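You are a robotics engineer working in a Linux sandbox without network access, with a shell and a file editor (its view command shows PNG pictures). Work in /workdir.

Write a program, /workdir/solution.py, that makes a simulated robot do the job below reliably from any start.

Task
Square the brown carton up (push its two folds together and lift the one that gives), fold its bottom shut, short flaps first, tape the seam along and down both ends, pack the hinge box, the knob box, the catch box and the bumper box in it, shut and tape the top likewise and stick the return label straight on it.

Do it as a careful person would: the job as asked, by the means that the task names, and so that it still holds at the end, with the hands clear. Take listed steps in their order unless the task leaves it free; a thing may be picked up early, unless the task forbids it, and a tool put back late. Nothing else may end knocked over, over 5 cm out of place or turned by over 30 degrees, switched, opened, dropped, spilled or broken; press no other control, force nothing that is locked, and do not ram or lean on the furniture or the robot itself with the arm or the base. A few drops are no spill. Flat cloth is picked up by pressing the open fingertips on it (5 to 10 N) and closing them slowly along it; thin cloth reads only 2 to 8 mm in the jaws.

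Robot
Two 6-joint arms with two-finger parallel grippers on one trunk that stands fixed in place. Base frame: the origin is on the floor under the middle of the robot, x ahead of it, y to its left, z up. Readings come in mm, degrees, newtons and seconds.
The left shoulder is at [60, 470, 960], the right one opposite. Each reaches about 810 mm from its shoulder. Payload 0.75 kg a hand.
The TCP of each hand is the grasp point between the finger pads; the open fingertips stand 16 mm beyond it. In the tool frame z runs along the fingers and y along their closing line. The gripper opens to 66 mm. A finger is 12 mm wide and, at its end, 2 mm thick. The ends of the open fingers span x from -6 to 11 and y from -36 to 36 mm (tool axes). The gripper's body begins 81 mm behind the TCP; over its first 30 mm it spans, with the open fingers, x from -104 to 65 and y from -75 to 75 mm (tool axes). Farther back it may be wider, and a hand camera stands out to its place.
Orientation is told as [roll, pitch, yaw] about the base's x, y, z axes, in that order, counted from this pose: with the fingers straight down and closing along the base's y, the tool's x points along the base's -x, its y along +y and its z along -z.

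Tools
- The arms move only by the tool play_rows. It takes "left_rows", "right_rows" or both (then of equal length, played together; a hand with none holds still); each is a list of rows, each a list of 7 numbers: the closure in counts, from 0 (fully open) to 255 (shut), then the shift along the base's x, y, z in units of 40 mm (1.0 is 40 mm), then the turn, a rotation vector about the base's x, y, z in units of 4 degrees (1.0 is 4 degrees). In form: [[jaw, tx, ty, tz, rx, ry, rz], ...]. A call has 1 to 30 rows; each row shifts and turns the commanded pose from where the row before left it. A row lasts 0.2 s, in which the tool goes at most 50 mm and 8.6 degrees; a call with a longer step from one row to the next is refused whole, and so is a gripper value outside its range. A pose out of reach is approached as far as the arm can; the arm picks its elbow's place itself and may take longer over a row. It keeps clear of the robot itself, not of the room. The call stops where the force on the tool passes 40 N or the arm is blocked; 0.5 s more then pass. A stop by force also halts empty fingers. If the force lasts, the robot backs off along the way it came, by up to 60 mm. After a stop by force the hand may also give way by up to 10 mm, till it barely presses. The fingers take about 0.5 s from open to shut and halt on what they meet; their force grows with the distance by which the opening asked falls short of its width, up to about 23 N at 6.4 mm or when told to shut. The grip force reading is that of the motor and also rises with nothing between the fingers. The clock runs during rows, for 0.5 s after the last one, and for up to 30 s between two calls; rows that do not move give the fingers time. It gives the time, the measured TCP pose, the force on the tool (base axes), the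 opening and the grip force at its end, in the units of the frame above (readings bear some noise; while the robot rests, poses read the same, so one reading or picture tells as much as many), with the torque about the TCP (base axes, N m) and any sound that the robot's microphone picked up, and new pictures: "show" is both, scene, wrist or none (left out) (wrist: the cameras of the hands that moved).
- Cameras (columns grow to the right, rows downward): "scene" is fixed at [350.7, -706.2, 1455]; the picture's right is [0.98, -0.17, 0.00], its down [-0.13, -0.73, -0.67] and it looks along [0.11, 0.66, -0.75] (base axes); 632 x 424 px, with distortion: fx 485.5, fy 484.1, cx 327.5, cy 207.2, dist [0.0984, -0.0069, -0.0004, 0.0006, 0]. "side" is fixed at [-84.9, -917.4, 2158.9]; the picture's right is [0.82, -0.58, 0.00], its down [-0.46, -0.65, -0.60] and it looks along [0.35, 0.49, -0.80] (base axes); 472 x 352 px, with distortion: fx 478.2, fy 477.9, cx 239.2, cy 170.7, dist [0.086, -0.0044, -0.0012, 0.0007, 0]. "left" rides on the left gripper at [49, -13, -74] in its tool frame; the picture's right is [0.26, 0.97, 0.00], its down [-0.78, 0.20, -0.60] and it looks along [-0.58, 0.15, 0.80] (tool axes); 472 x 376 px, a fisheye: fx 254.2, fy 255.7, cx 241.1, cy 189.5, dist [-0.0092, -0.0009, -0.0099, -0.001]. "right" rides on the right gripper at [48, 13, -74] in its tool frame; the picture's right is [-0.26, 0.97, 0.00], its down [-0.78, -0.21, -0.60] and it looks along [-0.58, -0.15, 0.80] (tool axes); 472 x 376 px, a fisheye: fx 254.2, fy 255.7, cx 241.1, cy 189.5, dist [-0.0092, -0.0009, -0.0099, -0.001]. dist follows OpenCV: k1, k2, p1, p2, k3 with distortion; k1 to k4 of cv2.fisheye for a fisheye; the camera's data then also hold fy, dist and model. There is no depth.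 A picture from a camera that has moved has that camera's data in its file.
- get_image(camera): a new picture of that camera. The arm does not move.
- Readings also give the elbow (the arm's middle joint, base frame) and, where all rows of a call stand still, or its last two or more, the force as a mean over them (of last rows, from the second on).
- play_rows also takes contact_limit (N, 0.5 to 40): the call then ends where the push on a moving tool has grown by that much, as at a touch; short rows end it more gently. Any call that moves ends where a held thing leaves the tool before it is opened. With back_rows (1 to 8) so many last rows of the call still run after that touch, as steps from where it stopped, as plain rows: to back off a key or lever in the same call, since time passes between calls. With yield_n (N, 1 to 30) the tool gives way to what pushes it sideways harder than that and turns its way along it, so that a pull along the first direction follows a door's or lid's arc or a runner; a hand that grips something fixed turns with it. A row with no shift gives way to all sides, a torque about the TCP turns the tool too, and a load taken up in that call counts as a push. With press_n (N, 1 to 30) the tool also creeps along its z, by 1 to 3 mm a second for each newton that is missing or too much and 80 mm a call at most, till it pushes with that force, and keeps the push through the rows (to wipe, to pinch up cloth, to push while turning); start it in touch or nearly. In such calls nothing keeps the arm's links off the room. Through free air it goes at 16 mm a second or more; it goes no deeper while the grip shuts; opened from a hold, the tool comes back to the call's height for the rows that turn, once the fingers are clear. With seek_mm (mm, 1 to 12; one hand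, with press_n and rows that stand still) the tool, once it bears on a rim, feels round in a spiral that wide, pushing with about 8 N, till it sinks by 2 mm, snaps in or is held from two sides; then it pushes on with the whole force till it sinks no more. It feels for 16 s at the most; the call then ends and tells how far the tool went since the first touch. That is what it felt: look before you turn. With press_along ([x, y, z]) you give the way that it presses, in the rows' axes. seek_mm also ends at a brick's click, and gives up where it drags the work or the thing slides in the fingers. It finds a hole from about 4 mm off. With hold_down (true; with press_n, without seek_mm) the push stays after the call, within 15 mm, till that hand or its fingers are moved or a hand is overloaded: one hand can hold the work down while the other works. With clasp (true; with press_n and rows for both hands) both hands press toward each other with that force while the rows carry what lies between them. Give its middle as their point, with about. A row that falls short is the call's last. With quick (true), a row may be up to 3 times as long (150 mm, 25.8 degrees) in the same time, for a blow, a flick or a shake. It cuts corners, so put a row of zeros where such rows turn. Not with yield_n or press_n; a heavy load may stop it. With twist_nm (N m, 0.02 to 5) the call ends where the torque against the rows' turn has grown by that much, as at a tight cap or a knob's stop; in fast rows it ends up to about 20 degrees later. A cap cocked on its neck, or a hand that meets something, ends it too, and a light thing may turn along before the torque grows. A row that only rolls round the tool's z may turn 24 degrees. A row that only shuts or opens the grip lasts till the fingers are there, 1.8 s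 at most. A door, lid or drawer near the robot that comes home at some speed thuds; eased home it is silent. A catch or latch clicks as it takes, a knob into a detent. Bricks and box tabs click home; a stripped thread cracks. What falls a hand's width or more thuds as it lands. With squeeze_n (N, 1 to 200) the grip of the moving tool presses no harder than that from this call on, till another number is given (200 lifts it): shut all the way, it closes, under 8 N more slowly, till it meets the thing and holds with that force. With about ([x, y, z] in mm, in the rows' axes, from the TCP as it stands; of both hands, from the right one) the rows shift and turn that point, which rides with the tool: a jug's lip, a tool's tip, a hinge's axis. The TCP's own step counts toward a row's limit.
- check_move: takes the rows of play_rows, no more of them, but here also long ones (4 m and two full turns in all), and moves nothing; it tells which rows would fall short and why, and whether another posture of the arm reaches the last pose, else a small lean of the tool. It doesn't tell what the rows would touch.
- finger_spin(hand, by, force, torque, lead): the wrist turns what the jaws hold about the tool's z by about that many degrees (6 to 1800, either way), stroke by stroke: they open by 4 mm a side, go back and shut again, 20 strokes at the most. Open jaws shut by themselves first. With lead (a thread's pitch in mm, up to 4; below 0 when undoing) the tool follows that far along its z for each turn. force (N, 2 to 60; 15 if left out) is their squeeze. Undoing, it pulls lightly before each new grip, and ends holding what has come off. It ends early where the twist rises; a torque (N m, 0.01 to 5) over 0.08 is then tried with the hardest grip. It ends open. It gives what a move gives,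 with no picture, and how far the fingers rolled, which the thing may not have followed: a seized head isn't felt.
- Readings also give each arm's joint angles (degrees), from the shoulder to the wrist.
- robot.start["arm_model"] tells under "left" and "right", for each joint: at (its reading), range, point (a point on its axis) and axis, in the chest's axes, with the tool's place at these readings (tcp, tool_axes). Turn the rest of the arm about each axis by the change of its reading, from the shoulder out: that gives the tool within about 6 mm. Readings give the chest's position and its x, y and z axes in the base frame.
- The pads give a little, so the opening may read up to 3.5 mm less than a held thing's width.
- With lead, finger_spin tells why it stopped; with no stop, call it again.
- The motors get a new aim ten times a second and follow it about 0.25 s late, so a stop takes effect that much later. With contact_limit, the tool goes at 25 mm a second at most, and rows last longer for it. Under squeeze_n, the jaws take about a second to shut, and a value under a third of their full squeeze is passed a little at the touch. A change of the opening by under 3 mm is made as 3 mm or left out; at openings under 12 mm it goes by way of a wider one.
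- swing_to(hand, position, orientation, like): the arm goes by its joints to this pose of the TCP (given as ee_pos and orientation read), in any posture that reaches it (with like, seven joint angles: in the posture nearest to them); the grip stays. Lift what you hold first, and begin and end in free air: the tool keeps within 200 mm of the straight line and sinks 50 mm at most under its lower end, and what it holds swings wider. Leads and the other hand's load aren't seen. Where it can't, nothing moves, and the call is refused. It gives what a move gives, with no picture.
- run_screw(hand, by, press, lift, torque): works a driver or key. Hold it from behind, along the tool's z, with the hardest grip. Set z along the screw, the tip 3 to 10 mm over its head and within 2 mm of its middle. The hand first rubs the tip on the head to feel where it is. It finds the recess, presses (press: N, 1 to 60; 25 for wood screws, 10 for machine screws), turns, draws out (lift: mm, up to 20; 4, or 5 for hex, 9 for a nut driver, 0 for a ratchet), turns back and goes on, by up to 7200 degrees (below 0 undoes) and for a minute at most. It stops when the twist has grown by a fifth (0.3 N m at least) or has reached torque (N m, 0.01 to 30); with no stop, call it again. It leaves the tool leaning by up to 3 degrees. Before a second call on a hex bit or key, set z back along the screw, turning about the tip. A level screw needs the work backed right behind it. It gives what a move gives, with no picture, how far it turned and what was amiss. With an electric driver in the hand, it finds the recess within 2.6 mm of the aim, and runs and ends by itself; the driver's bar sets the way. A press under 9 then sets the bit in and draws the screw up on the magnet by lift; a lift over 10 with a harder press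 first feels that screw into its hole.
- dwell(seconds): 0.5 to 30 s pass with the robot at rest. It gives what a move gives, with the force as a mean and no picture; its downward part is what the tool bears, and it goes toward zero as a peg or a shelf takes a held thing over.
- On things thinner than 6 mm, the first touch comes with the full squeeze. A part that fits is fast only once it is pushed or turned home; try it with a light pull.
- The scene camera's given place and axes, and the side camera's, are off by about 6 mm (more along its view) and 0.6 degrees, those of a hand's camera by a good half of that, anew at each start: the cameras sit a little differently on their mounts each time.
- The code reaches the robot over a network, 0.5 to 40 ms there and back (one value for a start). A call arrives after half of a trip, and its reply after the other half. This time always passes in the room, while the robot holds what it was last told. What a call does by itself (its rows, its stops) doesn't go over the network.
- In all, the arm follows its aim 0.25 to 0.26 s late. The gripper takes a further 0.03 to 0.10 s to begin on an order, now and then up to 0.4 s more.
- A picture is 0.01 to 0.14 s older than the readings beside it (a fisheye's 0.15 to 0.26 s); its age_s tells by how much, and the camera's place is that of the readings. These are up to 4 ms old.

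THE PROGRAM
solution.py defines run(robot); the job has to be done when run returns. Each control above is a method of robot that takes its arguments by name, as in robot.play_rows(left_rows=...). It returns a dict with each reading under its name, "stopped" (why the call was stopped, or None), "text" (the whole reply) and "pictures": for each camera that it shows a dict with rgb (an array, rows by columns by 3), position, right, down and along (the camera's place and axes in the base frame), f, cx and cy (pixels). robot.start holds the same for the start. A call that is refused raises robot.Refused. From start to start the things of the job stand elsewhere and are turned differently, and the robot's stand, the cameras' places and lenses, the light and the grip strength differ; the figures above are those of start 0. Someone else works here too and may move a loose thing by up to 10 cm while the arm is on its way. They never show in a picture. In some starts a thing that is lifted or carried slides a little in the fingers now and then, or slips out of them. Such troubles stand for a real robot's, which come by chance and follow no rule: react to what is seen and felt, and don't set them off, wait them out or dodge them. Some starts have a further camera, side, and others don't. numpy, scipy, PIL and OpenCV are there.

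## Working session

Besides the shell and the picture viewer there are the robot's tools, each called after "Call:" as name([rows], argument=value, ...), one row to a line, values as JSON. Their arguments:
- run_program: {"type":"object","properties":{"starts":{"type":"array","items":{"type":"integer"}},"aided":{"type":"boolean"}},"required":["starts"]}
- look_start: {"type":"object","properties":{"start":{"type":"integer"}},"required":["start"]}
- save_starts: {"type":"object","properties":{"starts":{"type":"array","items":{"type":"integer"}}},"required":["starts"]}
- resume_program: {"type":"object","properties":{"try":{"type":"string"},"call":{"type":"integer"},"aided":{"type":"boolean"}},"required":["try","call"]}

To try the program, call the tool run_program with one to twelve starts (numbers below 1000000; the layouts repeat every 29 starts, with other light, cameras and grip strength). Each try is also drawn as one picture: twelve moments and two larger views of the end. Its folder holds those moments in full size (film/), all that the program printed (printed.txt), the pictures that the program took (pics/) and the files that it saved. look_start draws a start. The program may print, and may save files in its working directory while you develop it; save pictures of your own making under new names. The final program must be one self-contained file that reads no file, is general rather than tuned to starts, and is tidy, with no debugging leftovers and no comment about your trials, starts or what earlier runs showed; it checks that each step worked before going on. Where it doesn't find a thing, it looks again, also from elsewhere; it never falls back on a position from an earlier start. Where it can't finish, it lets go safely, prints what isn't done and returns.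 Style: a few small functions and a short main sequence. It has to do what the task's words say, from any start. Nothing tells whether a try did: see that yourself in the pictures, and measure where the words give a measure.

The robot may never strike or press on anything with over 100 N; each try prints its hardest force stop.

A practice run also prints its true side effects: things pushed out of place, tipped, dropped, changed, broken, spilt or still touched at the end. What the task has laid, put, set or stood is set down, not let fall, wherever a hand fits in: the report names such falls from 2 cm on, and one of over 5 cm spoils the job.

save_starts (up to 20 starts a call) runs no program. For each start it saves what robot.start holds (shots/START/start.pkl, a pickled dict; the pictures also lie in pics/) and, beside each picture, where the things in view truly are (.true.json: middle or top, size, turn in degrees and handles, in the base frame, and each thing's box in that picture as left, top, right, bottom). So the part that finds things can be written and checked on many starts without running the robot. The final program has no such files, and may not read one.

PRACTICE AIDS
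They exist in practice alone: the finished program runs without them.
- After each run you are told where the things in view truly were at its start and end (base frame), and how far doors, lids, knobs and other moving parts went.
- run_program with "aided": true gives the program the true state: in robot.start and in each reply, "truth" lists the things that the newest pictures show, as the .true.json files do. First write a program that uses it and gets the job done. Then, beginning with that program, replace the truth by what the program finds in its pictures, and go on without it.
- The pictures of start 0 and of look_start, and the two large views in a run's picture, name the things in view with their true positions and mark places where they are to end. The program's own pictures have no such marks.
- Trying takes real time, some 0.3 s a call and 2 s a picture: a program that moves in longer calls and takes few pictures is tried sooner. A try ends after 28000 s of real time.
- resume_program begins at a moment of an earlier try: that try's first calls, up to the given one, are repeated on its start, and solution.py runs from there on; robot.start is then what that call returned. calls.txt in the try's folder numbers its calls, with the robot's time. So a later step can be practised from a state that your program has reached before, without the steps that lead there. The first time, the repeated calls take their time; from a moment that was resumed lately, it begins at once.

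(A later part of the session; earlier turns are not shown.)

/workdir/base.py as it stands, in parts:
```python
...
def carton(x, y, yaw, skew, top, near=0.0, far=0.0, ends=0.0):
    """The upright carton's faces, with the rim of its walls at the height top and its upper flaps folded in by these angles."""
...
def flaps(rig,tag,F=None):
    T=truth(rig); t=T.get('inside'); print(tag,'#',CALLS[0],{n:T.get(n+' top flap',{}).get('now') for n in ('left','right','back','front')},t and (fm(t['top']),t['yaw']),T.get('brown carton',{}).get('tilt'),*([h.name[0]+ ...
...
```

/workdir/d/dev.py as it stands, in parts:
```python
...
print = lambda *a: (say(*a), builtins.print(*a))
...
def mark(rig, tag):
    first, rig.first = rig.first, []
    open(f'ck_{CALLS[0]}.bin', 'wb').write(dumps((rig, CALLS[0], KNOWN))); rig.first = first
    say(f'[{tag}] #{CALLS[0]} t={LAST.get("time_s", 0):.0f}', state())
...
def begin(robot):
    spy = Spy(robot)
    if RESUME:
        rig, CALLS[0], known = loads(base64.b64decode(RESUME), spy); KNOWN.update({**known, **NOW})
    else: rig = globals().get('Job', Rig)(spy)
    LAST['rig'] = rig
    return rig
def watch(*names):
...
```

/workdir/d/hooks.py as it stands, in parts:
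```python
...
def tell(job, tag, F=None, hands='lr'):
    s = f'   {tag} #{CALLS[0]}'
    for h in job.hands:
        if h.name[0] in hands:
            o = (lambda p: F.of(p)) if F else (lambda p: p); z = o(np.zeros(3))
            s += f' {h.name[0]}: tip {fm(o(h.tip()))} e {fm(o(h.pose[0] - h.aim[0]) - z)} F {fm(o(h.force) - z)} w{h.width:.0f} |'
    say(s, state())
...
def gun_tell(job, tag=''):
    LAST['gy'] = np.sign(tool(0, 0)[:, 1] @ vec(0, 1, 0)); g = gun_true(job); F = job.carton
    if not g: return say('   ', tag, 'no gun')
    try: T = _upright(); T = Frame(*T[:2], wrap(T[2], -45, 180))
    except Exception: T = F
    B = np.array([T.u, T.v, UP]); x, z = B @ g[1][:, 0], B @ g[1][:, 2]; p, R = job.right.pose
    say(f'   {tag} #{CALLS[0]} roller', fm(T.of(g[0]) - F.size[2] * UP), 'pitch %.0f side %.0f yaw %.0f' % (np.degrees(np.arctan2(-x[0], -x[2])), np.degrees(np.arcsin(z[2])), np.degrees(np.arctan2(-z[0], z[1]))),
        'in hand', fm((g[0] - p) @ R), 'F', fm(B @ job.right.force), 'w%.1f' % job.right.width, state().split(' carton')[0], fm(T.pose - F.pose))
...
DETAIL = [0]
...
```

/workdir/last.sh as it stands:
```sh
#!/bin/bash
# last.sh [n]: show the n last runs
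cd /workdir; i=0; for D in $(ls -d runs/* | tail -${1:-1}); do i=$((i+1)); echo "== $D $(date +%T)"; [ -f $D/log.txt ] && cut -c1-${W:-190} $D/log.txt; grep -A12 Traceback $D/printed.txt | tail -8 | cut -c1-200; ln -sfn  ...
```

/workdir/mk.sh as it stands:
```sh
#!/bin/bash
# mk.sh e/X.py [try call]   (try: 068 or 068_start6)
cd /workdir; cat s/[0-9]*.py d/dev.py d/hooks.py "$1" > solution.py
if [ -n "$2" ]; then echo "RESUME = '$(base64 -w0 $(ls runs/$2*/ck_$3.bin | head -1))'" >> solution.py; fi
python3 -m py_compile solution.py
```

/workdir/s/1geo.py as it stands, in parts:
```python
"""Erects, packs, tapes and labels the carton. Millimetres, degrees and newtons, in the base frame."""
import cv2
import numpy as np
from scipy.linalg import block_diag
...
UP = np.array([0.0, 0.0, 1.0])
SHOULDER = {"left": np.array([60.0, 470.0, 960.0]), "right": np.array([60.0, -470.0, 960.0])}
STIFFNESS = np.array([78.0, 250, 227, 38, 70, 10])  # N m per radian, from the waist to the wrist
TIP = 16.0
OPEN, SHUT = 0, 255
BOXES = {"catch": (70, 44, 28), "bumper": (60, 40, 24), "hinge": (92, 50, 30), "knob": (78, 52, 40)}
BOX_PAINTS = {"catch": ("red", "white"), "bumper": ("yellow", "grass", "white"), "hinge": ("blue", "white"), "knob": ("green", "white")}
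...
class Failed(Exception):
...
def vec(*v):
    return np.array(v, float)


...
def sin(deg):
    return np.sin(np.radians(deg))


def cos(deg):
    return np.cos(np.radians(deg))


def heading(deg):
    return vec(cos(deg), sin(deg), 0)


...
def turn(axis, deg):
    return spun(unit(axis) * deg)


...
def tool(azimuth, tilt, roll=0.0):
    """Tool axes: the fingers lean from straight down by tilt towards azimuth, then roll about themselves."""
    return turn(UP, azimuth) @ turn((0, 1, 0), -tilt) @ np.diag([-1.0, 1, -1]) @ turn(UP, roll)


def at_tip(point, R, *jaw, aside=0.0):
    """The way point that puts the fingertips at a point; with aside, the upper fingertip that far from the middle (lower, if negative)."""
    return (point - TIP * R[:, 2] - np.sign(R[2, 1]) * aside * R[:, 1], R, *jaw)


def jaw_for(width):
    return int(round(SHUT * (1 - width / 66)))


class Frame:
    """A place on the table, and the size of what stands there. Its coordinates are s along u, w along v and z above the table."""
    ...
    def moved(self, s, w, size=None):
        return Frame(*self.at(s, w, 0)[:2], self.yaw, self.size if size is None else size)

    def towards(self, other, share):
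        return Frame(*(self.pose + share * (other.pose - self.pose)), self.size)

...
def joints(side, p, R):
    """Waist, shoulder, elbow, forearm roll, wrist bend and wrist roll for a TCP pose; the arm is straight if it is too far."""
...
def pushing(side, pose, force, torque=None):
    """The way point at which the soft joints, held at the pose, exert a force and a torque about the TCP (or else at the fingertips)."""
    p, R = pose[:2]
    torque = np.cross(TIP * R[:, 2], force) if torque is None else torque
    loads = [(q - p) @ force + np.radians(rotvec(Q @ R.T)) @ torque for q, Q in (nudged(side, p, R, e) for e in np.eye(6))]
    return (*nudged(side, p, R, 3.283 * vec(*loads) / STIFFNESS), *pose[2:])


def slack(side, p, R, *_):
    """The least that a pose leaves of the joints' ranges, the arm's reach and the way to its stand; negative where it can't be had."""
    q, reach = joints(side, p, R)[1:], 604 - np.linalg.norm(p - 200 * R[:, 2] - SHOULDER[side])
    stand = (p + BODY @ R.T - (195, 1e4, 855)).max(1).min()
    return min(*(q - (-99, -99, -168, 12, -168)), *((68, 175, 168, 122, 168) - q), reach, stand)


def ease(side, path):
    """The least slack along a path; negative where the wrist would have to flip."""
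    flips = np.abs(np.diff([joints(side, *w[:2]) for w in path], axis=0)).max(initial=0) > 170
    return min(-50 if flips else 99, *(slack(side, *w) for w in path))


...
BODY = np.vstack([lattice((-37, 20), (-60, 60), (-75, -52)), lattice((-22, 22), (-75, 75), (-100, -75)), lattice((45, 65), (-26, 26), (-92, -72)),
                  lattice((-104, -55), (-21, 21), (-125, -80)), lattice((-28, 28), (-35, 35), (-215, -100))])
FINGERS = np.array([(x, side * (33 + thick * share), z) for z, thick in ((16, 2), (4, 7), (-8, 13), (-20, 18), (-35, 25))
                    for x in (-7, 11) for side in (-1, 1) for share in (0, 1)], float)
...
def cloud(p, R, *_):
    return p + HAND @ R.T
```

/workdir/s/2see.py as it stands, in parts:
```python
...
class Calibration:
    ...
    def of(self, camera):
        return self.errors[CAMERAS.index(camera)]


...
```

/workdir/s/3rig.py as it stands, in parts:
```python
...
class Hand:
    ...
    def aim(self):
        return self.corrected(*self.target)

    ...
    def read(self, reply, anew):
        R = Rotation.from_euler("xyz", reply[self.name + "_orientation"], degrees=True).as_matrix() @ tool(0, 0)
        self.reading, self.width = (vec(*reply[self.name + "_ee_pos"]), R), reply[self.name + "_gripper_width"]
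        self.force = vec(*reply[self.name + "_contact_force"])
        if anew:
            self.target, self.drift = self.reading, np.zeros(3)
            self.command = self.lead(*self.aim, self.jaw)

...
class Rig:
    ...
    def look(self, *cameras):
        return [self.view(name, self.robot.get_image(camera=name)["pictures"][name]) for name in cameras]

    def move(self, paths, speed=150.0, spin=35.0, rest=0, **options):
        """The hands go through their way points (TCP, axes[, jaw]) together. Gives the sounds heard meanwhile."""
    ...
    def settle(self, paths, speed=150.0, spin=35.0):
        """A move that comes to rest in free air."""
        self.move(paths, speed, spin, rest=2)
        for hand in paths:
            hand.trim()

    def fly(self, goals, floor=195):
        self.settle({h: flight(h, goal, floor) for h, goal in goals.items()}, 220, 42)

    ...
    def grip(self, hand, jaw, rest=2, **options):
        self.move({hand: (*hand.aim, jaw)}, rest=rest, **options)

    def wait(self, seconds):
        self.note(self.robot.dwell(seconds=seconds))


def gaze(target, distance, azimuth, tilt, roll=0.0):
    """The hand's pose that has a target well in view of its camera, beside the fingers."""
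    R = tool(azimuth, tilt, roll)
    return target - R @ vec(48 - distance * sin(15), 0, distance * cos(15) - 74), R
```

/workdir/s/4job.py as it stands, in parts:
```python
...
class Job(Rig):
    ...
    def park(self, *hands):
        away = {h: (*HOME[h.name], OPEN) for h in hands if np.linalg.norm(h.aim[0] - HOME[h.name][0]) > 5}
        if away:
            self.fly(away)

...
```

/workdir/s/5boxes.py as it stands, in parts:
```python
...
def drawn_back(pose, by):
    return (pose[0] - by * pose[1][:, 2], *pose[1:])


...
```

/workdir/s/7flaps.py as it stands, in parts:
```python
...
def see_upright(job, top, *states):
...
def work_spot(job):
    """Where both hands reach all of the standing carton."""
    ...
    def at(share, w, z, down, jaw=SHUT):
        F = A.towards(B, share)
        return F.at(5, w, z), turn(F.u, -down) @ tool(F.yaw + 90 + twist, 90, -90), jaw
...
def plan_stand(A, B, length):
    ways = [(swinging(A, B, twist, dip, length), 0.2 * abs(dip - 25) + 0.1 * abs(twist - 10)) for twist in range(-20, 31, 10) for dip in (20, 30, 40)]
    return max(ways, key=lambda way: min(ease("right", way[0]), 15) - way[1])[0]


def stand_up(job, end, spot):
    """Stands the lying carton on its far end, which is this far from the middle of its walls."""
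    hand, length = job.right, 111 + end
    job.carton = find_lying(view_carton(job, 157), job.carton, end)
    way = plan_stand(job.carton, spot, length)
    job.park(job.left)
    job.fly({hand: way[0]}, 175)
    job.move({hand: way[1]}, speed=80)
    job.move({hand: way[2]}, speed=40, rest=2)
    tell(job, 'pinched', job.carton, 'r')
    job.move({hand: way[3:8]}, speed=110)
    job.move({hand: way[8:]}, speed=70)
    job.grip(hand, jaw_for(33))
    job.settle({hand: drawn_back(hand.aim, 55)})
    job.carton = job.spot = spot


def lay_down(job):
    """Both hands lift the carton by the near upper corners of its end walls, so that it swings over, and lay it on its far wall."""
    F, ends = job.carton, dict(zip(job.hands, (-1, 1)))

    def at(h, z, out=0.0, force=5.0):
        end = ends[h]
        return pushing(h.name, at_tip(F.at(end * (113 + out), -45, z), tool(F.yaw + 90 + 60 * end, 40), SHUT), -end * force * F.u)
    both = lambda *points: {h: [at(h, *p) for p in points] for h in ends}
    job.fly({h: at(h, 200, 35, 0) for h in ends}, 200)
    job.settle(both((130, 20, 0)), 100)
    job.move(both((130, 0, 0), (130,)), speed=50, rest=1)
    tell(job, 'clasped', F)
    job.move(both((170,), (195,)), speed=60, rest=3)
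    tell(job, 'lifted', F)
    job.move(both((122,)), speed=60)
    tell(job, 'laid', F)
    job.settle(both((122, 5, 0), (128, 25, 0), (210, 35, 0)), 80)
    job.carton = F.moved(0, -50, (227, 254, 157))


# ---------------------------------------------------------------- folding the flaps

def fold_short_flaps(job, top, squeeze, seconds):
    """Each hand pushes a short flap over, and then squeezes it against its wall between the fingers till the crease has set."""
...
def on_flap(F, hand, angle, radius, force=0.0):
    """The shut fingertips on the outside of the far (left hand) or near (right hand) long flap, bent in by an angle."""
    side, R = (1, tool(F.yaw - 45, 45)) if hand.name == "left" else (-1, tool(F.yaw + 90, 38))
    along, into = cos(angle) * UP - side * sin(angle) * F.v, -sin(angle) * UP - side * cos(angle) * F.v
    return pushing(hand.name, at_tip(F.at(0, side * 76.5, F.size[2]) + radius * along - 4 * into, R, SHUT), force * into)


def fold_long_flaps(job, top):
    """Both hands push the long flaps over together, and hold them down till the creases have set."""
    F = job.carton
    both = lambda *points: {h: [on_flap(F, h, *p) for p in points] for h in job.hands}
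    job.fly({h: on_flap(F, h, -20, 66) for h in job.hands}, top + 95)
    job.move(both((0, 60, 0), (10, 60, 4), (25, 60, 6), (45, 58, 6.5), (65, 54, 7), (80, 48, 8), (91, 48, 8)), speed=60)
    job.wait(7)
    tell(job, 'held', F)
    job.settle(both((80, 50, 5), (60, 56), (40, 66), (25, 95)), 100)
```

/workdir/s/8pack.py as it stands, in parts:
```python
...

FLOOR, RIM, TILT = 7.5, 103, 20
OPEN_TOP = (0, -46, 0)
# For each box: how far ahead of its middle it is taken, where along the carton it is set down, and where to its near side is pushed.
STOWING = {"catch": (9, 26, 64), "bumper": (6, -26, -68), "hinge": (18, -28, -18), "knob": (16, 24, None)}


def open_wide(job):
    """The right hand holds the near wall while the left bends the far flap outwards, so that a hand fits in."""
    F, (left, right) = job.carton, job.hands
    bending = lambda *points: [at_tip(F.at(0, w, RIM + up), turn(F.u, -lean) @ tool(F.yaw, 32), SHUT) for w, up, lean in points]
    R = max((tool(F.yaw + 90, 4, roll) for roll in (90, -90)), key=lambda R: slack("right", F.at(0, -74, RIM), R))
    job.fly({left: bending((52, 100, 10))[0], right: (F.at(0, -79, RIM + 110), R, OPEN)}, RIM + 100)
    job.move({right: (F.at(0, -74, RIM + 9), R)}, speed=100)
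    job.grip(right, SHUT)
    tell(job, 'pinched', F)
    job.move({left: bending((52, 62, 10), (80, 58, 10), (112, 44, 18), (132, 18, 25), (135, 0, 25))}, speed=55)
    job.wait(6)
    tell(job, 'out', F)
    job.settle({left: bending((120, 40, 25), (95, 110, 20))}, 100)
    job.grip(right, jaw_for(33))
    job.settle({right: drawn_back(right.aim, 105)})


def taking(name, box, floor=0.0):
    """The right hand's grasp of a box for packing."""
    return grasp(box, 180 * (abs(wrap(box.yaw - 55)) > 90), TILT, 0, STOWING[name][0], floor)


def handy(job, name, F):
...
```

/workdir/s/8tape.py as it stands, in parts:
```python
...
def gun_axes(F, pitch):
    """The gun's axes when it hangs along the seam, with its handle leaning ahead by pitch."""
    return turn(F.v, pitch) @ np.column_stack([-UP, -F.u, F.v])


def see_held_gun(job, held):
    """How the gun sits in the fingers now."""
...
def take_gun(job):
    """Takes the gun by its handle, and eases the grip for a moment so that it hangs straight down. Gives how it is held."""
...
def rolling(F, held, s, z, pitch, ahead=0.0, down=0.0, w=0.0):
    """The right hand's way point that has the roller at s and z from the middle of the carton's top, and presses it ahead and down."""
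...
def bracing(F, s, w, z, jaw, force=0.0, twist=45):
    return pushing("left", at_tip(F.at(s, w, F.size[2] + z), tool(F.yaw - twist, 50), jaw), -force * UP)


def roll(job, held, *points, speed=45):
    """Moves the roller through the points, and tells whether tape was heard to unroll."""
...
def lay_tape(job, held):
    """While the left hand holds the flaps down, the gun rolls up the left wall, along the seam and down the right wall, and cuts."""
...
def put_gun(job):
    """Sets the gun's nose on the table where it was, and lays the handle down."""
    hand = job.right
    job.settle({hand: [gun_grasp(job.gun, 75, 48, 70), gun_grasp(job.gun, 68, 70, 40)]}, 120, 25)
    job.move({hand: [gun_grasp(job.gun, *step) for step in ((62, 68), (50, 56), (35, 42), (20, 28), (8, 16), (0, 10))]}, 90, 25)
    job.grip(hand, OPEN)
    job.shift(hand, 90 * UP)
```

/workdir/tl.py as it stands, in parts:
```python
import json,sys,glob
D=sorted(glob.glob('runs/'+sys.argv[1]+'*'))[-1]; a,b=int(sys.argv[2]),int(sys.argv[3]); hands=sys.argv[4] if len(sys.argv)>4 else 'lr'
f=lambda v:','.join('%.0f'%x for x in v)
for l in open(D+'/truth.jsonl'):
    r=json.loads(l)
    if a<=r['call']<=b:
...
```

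```bash
cd /workdir; cat > t_r3.py <<'E'
from vis import *
from scipy.spatial import cKDTree
def arm(name,p,R,jaw=0):
    q = joints(name, p, R); e = SHOULDER[name] + 305.9 * (sin(q[1] + 11.3) * heading(q[0]) + cos(q[1] + 11.3) * UP); w = p - 200 * R[:, 2]
    fore = np.array([w + k * (e - w) + 28 * d for k in np.linspace(0, 1, 10) for d in np.r_[np.eye(3), -np.eye(3)]])
    return np.vstack([p + np.vstack([BODY, FINGERS - np.sign(FINGERS[:, 1:2]) * vec(0, 33 * jaw / 255, 0)]) @ R.T, fore])
def dist(a,b): return int(cKDTree(arm('left',*a)).query(arm('right',*b))[0].min())
for C in ((360,-60),(370,-70),(390,-90),(420,-80),(360,-120)):
    W=Frame(*C,-50,(227,157,103)); P=W.moved(68,-32); print(C)
    for F in (P,W):
        out=[]
        for side,end in (('left',-1),('right',1)):
            for tw in (60,75,90):
                for t in (40,50):
                    ws=[pushing(side,at_tip(F.at(end*(113+o),0,z),tool(F.yaw+90+tw*end,t),SHUT),-end*f*F.u) for z,o,f in ((150,35,0),(75,20,0),(75,0,5))]
                    pts=F.of(cloud(*at_tip(F.at(end*113,0,75),tool(F.yaw+90+tw*end,t)))[:len(BODY)]); pts=pts[pts[:,2]<185]
                    out.append(f'{side[0]}{tw}/{t}:{ease(side,ws):.0f}({(end*pts[:,0]).min()-113:.0f})')
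        print('  ',*out)
    F=P; b=lambda w,up,lean: at_tip(F.at(0, w, RIM + up), turn(F.u, -lean) @ tool(F.yaw, 32), SHUT)
    R = max((tool(F.yaw + 90, 4, roll) for roll in (90, -90)), key=lambda R: slack("right", F.at(0, -74, RIM), R))
    print('   bend',[(int(slack('left',*b(*w))),dist(b(*w),(F.at(0,-74,112),R,SHUT))) for w in ((55,140,10),(55, 100, 10),(55, 62, 10), (80, 58, 10), (112, 44, 18), (132, 18, 25), (135, 0, 25))])
E
python3 t_r3.py
```

```text
(360, -60)
   l60/40:-10(-17) l60/50:-20(-5) l75/40:-7(-1) l75/50:-18(12) l90/40:2(15) l90/50:-1(28) r60/40:35(-17) r60/50:31(-5) r75/40:29(-1) r75/50:25(12) r90/40:24(15) r90/50:19(28)
   l60/40:-14(-17) l60/50:-32(-5) l75/40:-14(-1) l75/50:-27(12) l90/40:-9(15) l90/50:-20(28) r60/40:34(-17) r60/50:32(-5) r75/40:29(-1) r75/50:25(12) r90/40:23(15) r90/50:18(28)
   bend [(12, 51), (22, 48), (21, 23), (22, 41), (21, 79), (18, 106), (16, 107)]
(370, -70)
   l60/40:-6(-17) l60/50:-17(-5) l75/40:1(-1) l75/50:-8(12) l90/40:3(15) l90/50:2(28) r60/40:34(-17) r60/50:30(-5) r75/40:28(-1) r75/50:24(12) r90/40:22(15) r90/50:17(28)
   l60/40:-14(-17) l60/50:-27(-5) l75/40:-13(-1) l75/50:-21(12) l90/40:-3(15) l90/50:-10(28) r60/40:33(-17) r60/50:31(-5) r75/40:28(-1) r75/50:24(12) r90/40:22(15) r90/50:17(28)
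   bend [(0, 51), (11, 48), (17, 23), (17, 41), (17, 79), (14, 106), (12, 107)]
(390, -90)
   l60/40:8(-17) l60/50:3(-5) l75/40:16(-1) l75/50:10(12) l90/40:5(15) l90/50:2(28) r60/40:31(-17) r60/50:28(-5) r75/40:26(-1) r75/50:21(12) r90/40:19(15) r90/50:14(28)
   l60/40:-5(-17) l60/50:-16(-5) l75/40:1(-1) l75/50:-7(12) l90/40:-1(15) l90/50:2(28) r60/40:32(-17) r60/50:29(-5) r75/40:26(-1) r75/50:22(12) r90/40:19(15) r90/50:15(28)
   bend [(-26, 51), (-14, 48), (-5, 23), (-3, 41), (0, 79), (1, 106), (1, 107)]
(420, -80)
   l60/40:22(-17) l60/50:22(-5) l75/40:15(-1) l75/50:14(12) l90/40:3(15) l90/50:-1(28) r60/40:26(-17) r60/50:23(-5) r75/40:20(-1) r75/50:16(12) r90/40:12(15) r90/50:6(28)
   l60/40:19(-17) l60/50:14(-5) l75/40:9(-1) l75/50:13(12) l90/40:-4(15) l90/50:-2(28) r60/40:27(-17) r60/50:24(-5) r75/40:20(-1) r75/50:17(12) r90/40:12(15) r90/50:7(28)
   bend [(-35, 51), (-24, 48), (-15, 23), (-14, 41), (-13, 79), (-14, 106), (-12, 107)]
(360, -120)
   l60/40:-10(-17) l60/50:-20(-5) l75/40:-7(-1) l75/50:-18(12) l90/40:2(15) l90/50:-1(28) r60/40:36(-17) r60/50:32(-5) r75/40:31(-1) r75/50:26(12) r90/40:26(15) r90/50:20(28)
   l60/40:-14(-17) l60/50:-32(-5) l75/40:-14(-1) l75/50:-27(12) l90/40:-9(15) l90/50:-20(28) r60/40:37(-17) r60/50:34(-5) r75/40:32(-1) r75/50:28(12) r90/40:26(15) r90/50:22(28)
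   bend [(-35, 51), (-23, 48), (-14, 23), (-10, 41), (-2, 79), (1, 106), (1, 107)]
```

```bash
cd /workdir; cat t_p3.py; python3 - <<'E'
s=open('/workdir/s/7flaps.py').read()
a=s.index('def lay_down'); b=s.index('# ---------------------------------------------------------------- folding the flaps')
s=s[:a]+'''def clasping(job, *points):
    """Both hands' way points on the end walls: each is the carton's place, w and z on the walls, a gap to them and a force."""
    return {h: [pushing(h.name, at_tip(F.at(end * (113 + out), w, z), tool(F.yaw + 90 + 70 * end, 40), SHUT), -end * force * F.u)
                for F, w, z, out, force in points] for h, end in zip(job.hands, (-1, 1))}


def carry_carton(job, w, z, *points):
    """Clasps the carton between the shut fingertips at w and z, takes it through some places and heights, and lets it go."""
    F, (G, last) = job.carton, points[-1]
    job.fly({h: way[0] for h, way in clasping(job, (F, w, z + 70, 45, 0)).items()}, z + 70)
    job.settle(clasping(job, (F, w, z, 20, 0)), 100)
    job.move(clasping(job, (F, w, z, 0, 0), (F, w, z, 0, 5)), speed=50, rest=1)
    tell(job, 'clasped', F)
    job.move(clasping(job, *[(place, w, height, 0, 5) for place, height in points]), speed=55, rest=2)
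    tell(job, 'carried', F)
    job.settle(clasping(job, (G, w, last, 5, 0), (G, w, last + 6, 25, 0), (G, w, last + 85, 45, 0)), 80)


def lay_down(job):
    """Lifted by the near upper corners of its end walls, the carton swings over, and comes down on its far wall."""
    F = job.carton
    carry_carton(job, -45, 130, (F, 195), (F, 197), (F, 195), (F, 122))
    job.carton = F.moved(0, -50, (227, 254, 157))


def line_up(job, top, *states):
    """Looks at the standing carton, and brings it to the work spot if it is not there. It is lifted if it stands on its flaps."""
    for _ in range(4):
        F, z = see_upright(job, top, *states), top - 15
        if np.linalg.norm(F.c - job.spot.c) < 20 and abs(F.yaw - job.spot.yaw) < 6:
            return F
        lift = 12 * (top > RIM)
        carry_carton(job, 0, z, (F, z + lift), (F.towards(job.spot, 0.5), z + lift), (job.spot, z + lift), (job.spot, z - 2))
        job.carton = job.spot
    raise Failed("the carton could not be brought to its place")


'''+s[b:]
s=s.replace("def stand_up(job, end, spot):","def stand_up(job, end):").replace("plan_stand(job.carton, spot, length)","plan_stand(job.carton, job.spot, length)").replace("    job.carton = job.spot = spot\n","    job.carton = job.spot\n")
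a=s.index('def fold_long_flaps')
s=s[:a]+'''def fold_long_flaps(job, top):
    """Both hands push the long flaps over together, and hold them down till the creases have set."""
    F, (left, right) = job.carton, job.hands
    both = lambda *points: {h: [on_flap(F, h, *p) for p in points] for h in job.hands}
    behind = min(F.flaps[1], 0) - 22
    job.fly({left: on_flap(F, left, behind, 66), right: on_flap(F, right, -20, 66)}, top + 95)
    if behind < -30:
        job.move({left: [on_flap(F, left, angle, 62) for angle in np.linspace(behind, -10, 4)]}, speed=70)
    job.move(both((0, 60, 0), (10, 60, 4), (25, 60, 6), (45, 58, 6.5), (65, 54, 7), (80, 48, 8), (91, 48, 8)), speed=60)
    job.wait(7 if behind > -30 else 25)
    tell(job, 'held', F)
    job.settle(both((80, 50, 5), (60, 56), (40, 66), (25, 95)), 100)
'''
open('/workdir/s/7flaps.py','w').write(s)
s=open('/workdir/s/8pack.py').read()
s=s.replace("FLOOR, RIM, TILT = 7.5, 103, 20","FLOOR, TILT = 7.5, 20").replace('"catch": (9, 26, 64), "bumper": (6, -26, -68), "hinge": (18, -28, -18)','"catch": (9, 26, 67), "bumper": (6, -26, -71), "hinge": (18, -28, -24)')
a=s.index('def open_wide'); b=s.index('def taking')
s=s[:a]+'''def open_wide(job):
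    """The right hand holds the near wall while the left bends the far flap outwards, so that a hand fits in, and then draws the carton aside."""
    F, (left, right), aside = job.carton, job.hands, Frame(395, -145, -50, job.carton.size)
    bending = lambda *points: [at_tip(F.at(0, w, RIM + up), turn(F.u, -lean) @ tool(F.yaw, 38), SHUT) for w, up, lean in points]
    R = max((tool(F.yaw + 90, 4, roll) for roll in (90, -90)), key=lambda R: slack("right", F.at(0, -74, RIM), R))
    job.park(left)
    job.fly({right: (F.at(0, -79, RIM + 110), R, OPEN)}, RIM + 100)
    job.move({right: (F.at(0, -74, RIM + 9), R)}, speed=100)
    job.grip(right, SHUT)
    job.fly({left: bending((55, 100, 10))[0]}, RIM + 100)
    tell(job, 'pinched', F)
    job.move({left: bending((55, 62, 10), (80, 58, 10), (112, 44, 18), (132, 18, 25), (135, 0, 25))}, speed=55)
    job.wait(6)
    tell(job, 'out', F)
    job.settle({left: bending((120, 40, 25), (95, 110, 20))}, 100)
    job.move({right: (aside.at(0, -74, RIM + 9), turn(UP, aside.yaw - F.yaw) @ R)}, speed=70)
    job.grip(right, jaw_for(33))
    job.settle({right: drawn_back(right.aim, 105)})
    job.carton = aside


'''+s[b:]
open('/workdir/s/8pack.py','w').write(s)
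s=open('/workdir/s/1geo.py').read()
s=s.replace("TIP = 16.0\n","TIP = 16.0\nRIM, FLAP = 103, 74  # the height of the carton's walls, and what its open flaps add\n")
open('/workdir/s/1geo.py','w').write(s)
E
cat >> d/hooks.py <<'E'
watch('line_up')
E
cat > e/b5.py <<'E'
def run(robot):
    job = begin(robot); DETAIL[0] = 1
    job.spot = work_spot(job); line_up(job, 103, OPEN_TOP)
    fold_short_flaps(job, 103, [(35, -45, 50), (28, -48, 37)], 15)
    see_upright(job, 103, (0, -46, 90)); fold_long_flaps(job, 103)
    see_upright(job, 103, (53, 40, 90)); mark(job, 'shut')
    job.park(job.left); held = take_gun(job); lay_tape(job, held); put_gun(job)
    see_upright(job, 103, (90, 90, 90)); mark(job, 'taped')
E
./mk.sh e/b5.py 088_start16 392
```

```text
from t_p1 import *
JS=loads(open('v/jobs.bin','rb').read()); ims=[]
for s in range(29):
    j=J(); j.__dict__.update(JS[s]); t=time.time(); m0=plan_square(j,j.carton)[0]
    C=[Frame(x, y, yaw, j.carton.size) for x in range(430, 500, 15) for y in range(-300, -50, 25) for yaw in (-102, -110, -118)]
    F=max(C,key=lambda F:min(plan_square(j,F)[0],25)-0.01*np.linalg.norm(F.pose-(450,-170,-105))); m,l,r=plan_square(j,F); th=j.things(j.carton); l0=l; l=wedging(F,l)
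    w,via=plan_slide(j,F); room = min(gap(a.towards(b, k), th) for a, b in ((j.carton, via), (via, F)) for k in (0.3, 0.5, 0.7, 0.9))
    print(s,'%.0fs'%(time.time()-t),j.carton.pose.round(),'%.0f'%m0,F.pose.round(),'%.0f'%m,'L%d %d %d'%(l0,slack('left',*l),clearance(cloud(*l),th)),'R %d %d'%(ease('right',r),clearance(cloud(*r[0]),th)),'via',via.pose[:2].round(),'%.0f %.0f'%(w,room))
```

Call:
resume_program(try="088_start16", call=392, aided=true)

```text
start 16: the program crashed; ended at 778 s after 18 calls; force stops 0; side effects: return carton right is still touched; return carton left is still touched; return carton left top is still touched; return carton right top is still touched; picture: runs/089_start16/film.png
truly, at the start (base frame, mm): brown carton middle [363.0, -314.0, 742.0], turned -68.0 degrees; hinge box middle [572.0, -130.0, 755.0], turned 54.0 degrees; brown carton inside top [322.0, -331.0, 818.0], turned -68.0 degrees; knob box middle [420.0, -51.0, 760.0], turned 133.0 degrees; catch box middle [406.0, 128.0, 754.0], turned -17.0 degrees; bumper box middle [292.0, -99.0, 752.0], turned 52.0 degrees; return label middle [530.0, 22.0, 815.0], turned -102.0 degrees; brown carton left wall middle [350.0, -282.0, 748.0], turned to 2.0 degrees (shut 90.0, open 0.0); brown carton left bottom flap middle [271.0, -314.0, 748.0], turned to 0.0 degrees (shut 90.0, open 0.0); brown carton front bottom flap middle [281.0, -348.0, 742.0], turned to 0.0 degrees (shut 90.0, open 0.0); brown carton back wall middle [420.0, -453.0, 751.0], turned to 178.0 degrees (shut 90.0, open 0.0); brown carton left top flap middle [428.0, -249.0, 748.0], turned to 0.0 degrees (shut 90.0, open 0.0); brown carton front top flap middle [445.0, -280.0,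 742.0], turned to 0.0 degrees (shut 90.0, open 0.0); brown carton back bottom flap middle [338.0, -487.0, 751.0], turned to 0.0 degrees (shut 90.0, open 0.0); brown carton back top flap middle [503.0, -419.0, 751.0], turned to 0.0 degrees (shut 90.0, open 0.0); brown carton right wall middle [434.0, -486.0, 744.0], turned to 2.0 degrees (shut 90.0, open 0.0)
truly, at the end (base frame, mm): brown carton middle [411.0, -37.0, 792.0], turned -52.0 degrees; hinge box middle [343.0, -51.0, 762.0], turned 41.0 degrees; brown carton inside top [350.0, -84.0, 748.0], turned -52.0 degrees; knob box middle [380.0, -93.0, 766.0], turned -142.0 degrees; catch box middle [428.0, -133.0, 761.0], turned -133.0 degrees; bumper box middle [323.0, 0.0, 759.0], turned 34.0 degrees; return label middle [530.0, 22.0, 815.0], turned -102.0 degrees; brown carton left top flap middle [298.0, -15.0, 808.0], turned to 145.6 degrees (shut 90.0, open 0.0); brown carton left wall middle [284.0, 2.0, 792.0], turned to 87.5 degrees (shut 90.0, open 0.0); brown carton right top flap middle [407.0, -159.0, 807.0], turned to 146.2 degrees (shut 90.0, open 0.0); brown carton right wall middle [421.0, -175.0, 792.0], turned to 87.5 degrees (shut 90.0, open 0.0); brown carton right bottom flap middle [396.0, -146.0, 745.0], turned to 89.8 degrees (shut 90.0, open 0.0); brown carton left bottom flap middle [309.0, -27.0, 745.0], turned to 89.8 degrees (shut 90.0, open 0.0); brown carton back bottom flap middle [324.0, -113.0, 742.0], turned to 90.0 degrees (shut 90.0, open 0.0); brown carton back wall middle [294.0, -136.0, 792.0], turned to 92.5 degrees (shut 90.0, open 0.0); brown carton back top flap middle [293.0, -136.0, 881.0], turned to -1.2 degrees (shut 90.0, open 0.0)
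truly, parts that move: brown carton left wall turns from 90 (shut) to 0 (open) degrees: 2 at the start, 2 to 87.5 on the way, 87.5 at the end; brown carton left bottom flap turns from 90 (shut) to 0 (open) degrees: 0 at the start, 0 to 89.8 on the way, 89.8 at the end; brown carton front bottom flap turns from 90 (shut) to 0 (open) degrees: 0 at the start, 0 to 90.3 on the way, 90.2 at the end; brown carton back wall turns from 90 (shut) to 0 (open) degrees: 178 at the start, 92.5 to 178 on the way, 92.5 at the end; brown carton left top flap turns from 90 (shut) to 0 (open) degrees: 0 at the start, 0 to 145.6 on the way, 145.6 at the end; brown carton front top flap turns from 90 (shut) to 0 (open) degrees: 0 at the start, -88 to 12.6 on the way, -49.8 at the end; brown carton back bottom flap turns from 90 (shut) to 0 (open) degrees: 0 at the start, 0 to 90.4 on the way, 90 at the end; brown carton back top flap turns from 90 (shut) to 0 (open) degrees: 0 at the start, -2.6 to 1.3 on the way, -1.2 at the end
Traceback (most recent call last):
  File "solution.py", line 1446, in run
    fold_short_flaps(job, 103, [(35, -45, 50), (28, -48, 37)], 15)
    ~~~~~~~~~~~~~~~~^^^^^^^^^^^^^^^^^^^^^^^^^^^^^^^^^^^^^^^^^^^^^^
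  File "solution.py", line 1331, in w
    try: return f(rig, *a, **k)
                ~^^^^^^^^^^^^^^
  File "solution.py", line 1028, in fold_short_flaps
    job.move(both(*squeeze), speed=40, rest=3, squeeze_n=6)
    ~~~~~~~~^^^^^^^^^^^^^^^^^^^^^^^^^^^^^^^^^^^^^^^^^^^^^^^
  File "solution.py", line 1405, in _checked
    return _move(job, paths, *a, **k)
  File "solution.py", line 525, in move
    raise Failed(f"a move was stopped: {stop}")
<run_path>.Failed: a move was stopped: stopped in row 5 (left hand): the held thing left the tool; the commanded pose is now the measured one
```

```bash
cd /workdir; W=190 ./last.sh | sed 's/ [Kflr]bf=9.//g'
```

```text
== runs/089_start16 00:51:14
  #397_1 upright  401,-131,-49 err 6,5,1 0.96/248 2,103,-1,-51,1
   clasped #400 l: tip -113,-3,90 e -5,-6,-3 F -11,-0,0 w0 | r: tip 117,-1,87 e 21,-2,-1 F 10,5,-2 w0 |  ftf=-50 lw=88 carton:454,-86,792 y-51 t90
   carried #401 l: tip -177,18,85 e -2,-1,-6 F -2,-1,-0 w0 | r: tip 53,14,85 e 24,-0,-1 F 7,0,1 w0 |  ftf=-50 lw=88 carton:413,-40,792 y-52 t90
  #402 !! hands (99, 0) slack (-3, 'l', 0)
  #407_2 upright  358,-82,-51 err 5,5,2 0.95/240 2,103,-1,-50,1
[line_up] #407 t=767  ftf=-50 lw=88 carton:412,-38,792 y-52 t90
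   over #409 l: tip -94,0,59 e 4,0,5 F 2,-0,5 w62 | r: tip 95,2,55 e -3,2,2 F 0,0,5 w62 |  ftf=-50 ltf=124 lw=88 rtf=125 carton:412,-38,792 y-52 t90
  #410 STOP ['fold_short_flaps:12', 'run:3'] stopped in row 5 (left hand): the held thing left the tool; the commanded pose is now the measured one
  FAILED fold_short_flaps a move was stopped: stopped in row 5 (left hand): the held thing left the tool; the commanded pose is now the measured one
[fold_short_flaps] #410 t=778  ftf=-50 ltf=146 lw=88 rtf=146 carton:411,-37,792 y-52 t90
  File "solution.py", line 1446, in run
    fold_short_flaps(job, 103, [(35, -45, 50), (28, -48, 37)], 15)
    ~~~~~~~~~~~~~~~~^^^^^^^^^^^^^^^^^^^^^^^^^^^^^^^^^^^^^^^^^^^^^^
  File "solution.py", line 1331, in w
    try: return f(rig, *a, **k)
                ~^^^^^^^^^^^^^^
  File "solution.py", line 1028, in fold_short_flaps
    job.move(both(*squeeze), speed=40, rest=3, squeeze_n=6)
```

```bash
cd /workdir; python3 - <<'E'
s=open('/workdir/s/7flaps.py').read()
s=s.replace('''    job.move(both(*squeeze), speed=40, rest=3, squeeze_n=6)
''','''    for point in squeeze:
        with suppress(Failed):  # the robot may take the yielding flap for a thing that has left its fingers
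            job.move(both(point), speed=40, rest=2, squeeze_n=6)
''')
open('/workdir/s/7flaps.py','w').write(s)
s=open('/workdir/s/1geo.py').read()
s=s.replace("import cv2\n","from contextlib import suppress\n\nimport cv2\n")
open('/workdir/s/1geo.py','w').write(s)
E
sed -i 's/job.spot = work_spot(job); line_up(job, 103, OPEN_TOP)/pass/' e/b5.py; ./mk.sh e/b5.py 089_start16 407
```

```text
(no output)
```

Call:
resume_program(try="089_start16", call=407, aided=true)

```text
start 16: the program crashed; ended at 883 s after 38 calls; force stops 0; side effects: return carton back top is still touched; return carton front top is still touched; return gun is still touched; picture: runs/090_start16/film.png
truly, at the start (base frame, mm): brown carton middle [363.0, -314.0, 742.0], turned -68.0 degrees; hinge box middle [572.0, -130.0, 755.0], turned 54.0 degrees; brown carton inside top [322.0, -331.0, 818.0], turned -68.0 degrees; knob box middle [420.0, -51.0, 760.0], turned 133.0 degrees; catch box middle [406.0, 128.0, 754.0], turned -17.0 degrees; bumper box middle [292.0, -99.0, 752.0], turned 52.0 degrees; return label middle [530.0, 22.0, 815.0], turned -102.0 degrees; brown carton left wall middle [350.0, -282.0, 748.0], turned to 2.0 degrees (shut 90.0, open 0.0); brown carton left bottom flap middle [271.0, -314.0, 748.0], turned to 0.0 degrees (shut 90.0, open 0.0); brown carton front bottom flap middle [281.0, -348.0, 742.0], turned to 0.0 degrees (shut 90.0, open 0.0); brown carton back wall middle [420.0, -453.0, 751.0], turned to 178.0 degrees (shut 90.0, open 0.0); brown carton left top flap middle [428.0, -249.0, 748.0], turned to 0.0 degrees (shut 90.0, open 0.0); brown carton front top flap middle [445.0, -280.0, 742.0], turned to 0.0 degrees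 (shut 90.0, open 0.0); brown carton back bottom flap middle [338.0, -487.0, 751.0], turned to 0.0 degrees (shut 90.0, open 0.0); brown carton back top flap middle [503.0, -419.0, 751.0], turned to 0.0 degrees (shut 90.0, open 0.0); brown carton right wall middle [434.0, -486.0, 744.0], turned to 2.0 degrees (shut 90.0, open 0.0)
truly, at the end (base frame, mm): brown carton middle [419.0, -29.0, 792.0], turned -50.0 degrees; knob box middle [390.0, -86.0, 766.0], turned -139.0 degrees; catch box middle [440.0, -124.0, 761.0], turned -131.0 degrees; return label middle [530.0, 22.0, 815.0], turned -102.0 degrees; brown carton right top flap middle [409.0, -138.0, 839.0], turned to 90.1 degrees (shut 90.0, open 0.0); brown carton front top flap middle [390.0, -54.0, 843.0], turned to 90.3 degrees (shut 90.0, open 0.0); brown carton back top flap middle [335.0, -109.0, 843.0], turned to 90.3 degrees (shut 90.0, open 0.0); brown carton right wall middle [435.0, -166.0, 792.0], turned to 87.6 degrees (shut 90.0, open 0.0); brown carton back wall middle [306.0, -133.0, 792.0], turned to 92.4 degrees (shut 90.0, open 0.0); brown carton left top flap middle [316.0, -24.0, 839.0], turned to 90.1 degrees (shut 90.0, open 0.0); blue tape gun middle [237.0, 73.0, 931.0], turned -58.0 degrees; brown carton left wall middle [290.0, 4.0, 792.0], turned to 87.6 degrees (shut 90.0, open 0.0); label feeder middle [556.0, 17.0, 777.0], turned -102.0 degrees; leaflet middle [766.0, -317.0, 873.0], turned -84.0 degrees
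truly, parts that move: brown carton left wall turns from 90 (shut) to 0 (open) degrees: 2 at the start, 2 to 87.6 on the way, 87.6 at the end; brown carton left bottom flap turns from 90 (shut) to 0 (open) degrees: 0 at the start, 0 to 89.8 on the way, 89.7 at the end; brown carton front bottom flap turns from 90 (shut) to 0 (open) degrees: 0 at the start, 0 to 90.2 on the way, 90 at the end; brown carton back wall turns from 90 (shut) to 0 (open) degrees: 178 at the start, 92.4 to 178 on the way, 92.4 at the end; brown carton left top flap turns from 90 (shut) to 0 (open) degrees: 0 at the start, 0 to 146.8 on the way, 90.1 at the end; brown carton front top flap turns from 90 (shut) to 0 (open) degrees: 0 at the start, -50 to 90.3 on the way, 90.3 at the end; brown carton back bottom flap turns from 90 (shut) to 0 (open) degrees: 0 at the start, 0 to 90.1 on the way, 90 at the end; brown carton back top flap turns from 90 (shut) to 0 (open) degrees: 0 at the start, -1.2 to 90.3 on the way, 90.3 at the end
Traceback (most recent call last):
  File "solution.py", line 1453, in run
    job.park(job.left); held = take_gun(job); lay_tape(job, held); put_gun(job)
                                              ~~~~~~~~^^^^^^^^^^^
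  File "solution.py", line 1335, in w
    try: return f(rig, *a, **k)
                ~^^^^^^^^^^^^^^
  File "solution.py", line 1241, in lay_tape
    force = tack(job, held, -126, -64, -48, -12, (6, 8, 10)) + 1.5
            ~~~~^^^^^^^^^^^^^^^^^^^^^^^^^^^^^^^^^^^^^^^^^^^^
  File "solution.py", line 1215, in tack
    if roll(job, held, (s, z, pitch, np.sign(force)), (s, z, pitch, force), (s, to, pitch, force)):
       ~~~~^^^^^^^^^^^^^^^^^^^^^^^^^^^^^^^^^^^^^^^^^^^^^^^^^^^^^^^^^^^^^^^^^^^^^^^^^^^^^^^^^^^^^^^
  File "solution.py", line 1208, in roll
    raise Failed("the tape broke")
<run_path>.Failed: the tape broke
```

```bash
cd /workdir; W=190 ./last.sh | sed 's/ [Kflr]bf=9.//g'
```

```text
== runs/090_start16 00:55:23
   over #409 l: tip -95,0,58 e 3,0,5 F 1,1,4 w62 | r: tip 95,3,56 e -3,3,2 F -1,2,6 w62 |  ltf=125 lw=88 rtf=124 carton:412,-38,792 y-52 t90 inside:351,-84,748 y-
   held #412 l: tip -96,-0,46 e 2,-0,1 F 1,1,3 w38 | r: tip 95,2,43 e -3,2,-2 F -0,2,4 w35 |  ltf=146 lw=88 rtf=147 carton:411,-37,792 y-52 t90 inside:350,-84,748
[fold_short_flaps] #414 t=797  ftf=-50 ltf=88 lw=88 rtf=89 carton:411,-37,792 y-52 t90 inside:350,-84,748 y-52
  #419_1 upright  358,-82,-51 err 6,4,1 0.97/263 2,102,-2,-49,90
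  #422 !! hands (6, 4) slack (2, 'r', 5)
   held #423 l: tip -1,26,110 e 6,-4,22 F -7,0,18 w0 | r: tip 2,-27,107 e -1,8,11 F 0,3,12 w0 |  Ktf=90 ftf=90 ltf=90 lw=88 rtf=90 carton:419,-29,792 y-49 t90
  #424 !! hands (11, 0) slack (2, 'r', 0)
[fold_long_flaps] #424 t=839  Ktf=53 ftf=53 ltf=89 lw=88 rtf=89 carton:419,-29,792 y-50 t90
  #429_2 upright  368,-77,-48 err 5,4,1 0.96/274 1,103,54,55,90
[shut] #429 t=843  Ktf=53 ftf=53 ltf=89 lw=88 rtf=89 carton:419,-29,792 y-50 t90
  #432_3 gun  427,-706,5 err 10,2,1 0.96/89 
   held -2.5,3.7,2.9,0.2 0.96/115 181,-32,165
[take_gun] #439 t=868  Ktf=53 ftf=53 ltf=89 lw=88 rtf=89 carton:419,-29,792 y-50 t90
   held 0.9,-1.7,-0.3,-0.4 0.94/104 182,-34,165
  #444 roll:2 {'heard': 'rip, snap, rip'}
   -126,-48,-12,6 rip, snap, rip #445 roller -125,3,-43 pitch -9 side -1 yaw -0 in hand 188,2,162 F -6,1,-8 w24.0  Ktf=90 ftf=90 ltf=90 lw=88 rtf=90 -5,-4,-1
  FAILED lay_tape the tape broke
[lay_tape] #445 t=883  Ktf=90 ftf=90 ltf=90 lw=88 rtf=90 carton:419,-29,792 y-50 t90
  File "solution.py", line 1453, in run
    job.park(job.left); held = take_gun(job); lay_tape(job, held); put_gun(job)
                                              ~~~~~~~~^^^^^^^^^^^
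  File "solution.py", line 1335, in w
    try: return f(rig, *a, **k)
                ~^^^^^^^^^^^^^^
  File "solution.py", line 1241, in lay_tape
    force = tack(job, held, -126, -64, -48, -12, (6, 8, 10)) + 1.5
```

```bash
cd /workdir; python3 tl.py 090 439 445; ls P | tail -8; python3 - <<'E'
import cv2
im=cv2.imread('/workdir/runs/090_start16/film.png'); cv2.imwrite('/workdir/v/a.png',im[400:])
E
ls runs/090_start16/film; cat P/$(ls P | grep json | tail -1) | head -c 300
```

```text
439 see_held_gun:2 right   
440 lay_tape:3 l  871.8 l:403,-112,929 F-4,6,0 w66 r:374,-422,1136 F3,-1,-3 w22 
441 lay_tape:4 l  874.3 l:415,-109,871 F-3,3,16 w66 r:374,-422,1136 F3,-1,-2 w22 
442 lay_tape:6 r  880.9 l:416,-109,871 F-2,2,17 w66 r:214,75,1015 F-1,0,-2 w22 
443 see_held_gun:2 right   
444 roll:2 r rip, snap, rip 883.4 l:416,-109,871 F-3,2,16 w66 r:233,64,1034 F-4,5,-8 w24 
445 gun_look:1 right   
494_right.json
494_right.png
501_right.json
501_right.png
505_right.json
505_right.png
507_right.json
507_right.png
00_746s.png
01_746s.png
02_793s.png
03_793s.png
04_793s.png
05_802s.png
06_802s.png
07_843s.png
08_843s.png
09_843s.png
10_883s.png
11_883s.png
{"position": [156.9, 19.5, 1040.2], "right": [-0.5072, 0.8487, -0.1495], "down": [-0.0516, 0.1433, 0.9883], "along": [0.8603, 0.5091, -0.0289], "f": 254.2, "cx": 241.1, "cy": 189.5, "fy": 255.7, "dist": [-0.0092, -0.0009, -0.0099, -0.001], "model": "fisheye", "age_s": 0.235}
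```

View /workdir/v/a.png

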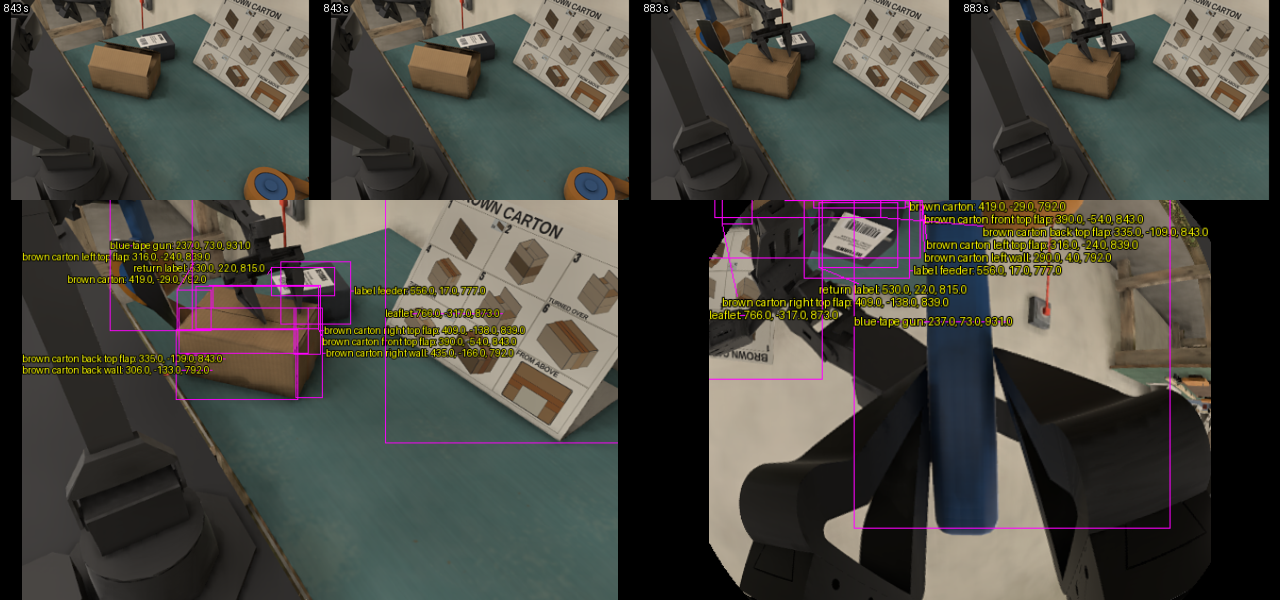

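```bash
cd /workdir; cat > e/b6.py <<'E'
def run(robot):
    job = begin(robot); DETAIL[0] = 1; F, (left, right) = job.carton, job.hands
    G = right.aim[1].T @ gun_axes(F, 0); held = see_held_gun(job, (G @ (247, -33.3, 10), G))
    job.fly({left: bracing(F, 60, 0, 70, OPEN, 0, 30)}, F.size[2] + 60)
    job.move({left: [bracing(F, 60, 0, 30, OPEN, 3, 35), bracing(F, 60, 0, 5, OPEN, 12)]}, speed=60)
    round_the_end = [(-60, 10, 0, 0, 0, -190), (-165, 0, -5, 0, 0, -130), (-165, -20, -10), (-145, -60, -12)]
    job.settle({right: [rolling(F, held, *point) for point in round_the_end]}, 130, 25)
    job.held = held = see_held_gun(job, held); gun_tell(job); mark(job, 'hover')
    for z, f in ((-64, 1), (-64, 2.5), (-64, 4), (-64, 5), (-64, 6), (-60, 6), (-56, 6), (-48, 6), (-34, 7.5)):
        with suppress(Failed): roll(job, held, (-126, z, -12, f))
    with suppress(Failed): roll(job, held, (-126, -34, -12, 0.5), (-170, -20, -12), (-190, 30, 0), (-190, 30, 0, 0, 0, -150))
    job.move({left: bracing(F, 60, 0, 70, OPEN, 0, 30)}); job.fly({left: (*gaze(F.at(-113, 0, 55), 230, -50, 50), OPEN)}, 150); job.look('left')
E
./mk.sh e/b6.py 090_start16 439
```

```text
(no output)
```

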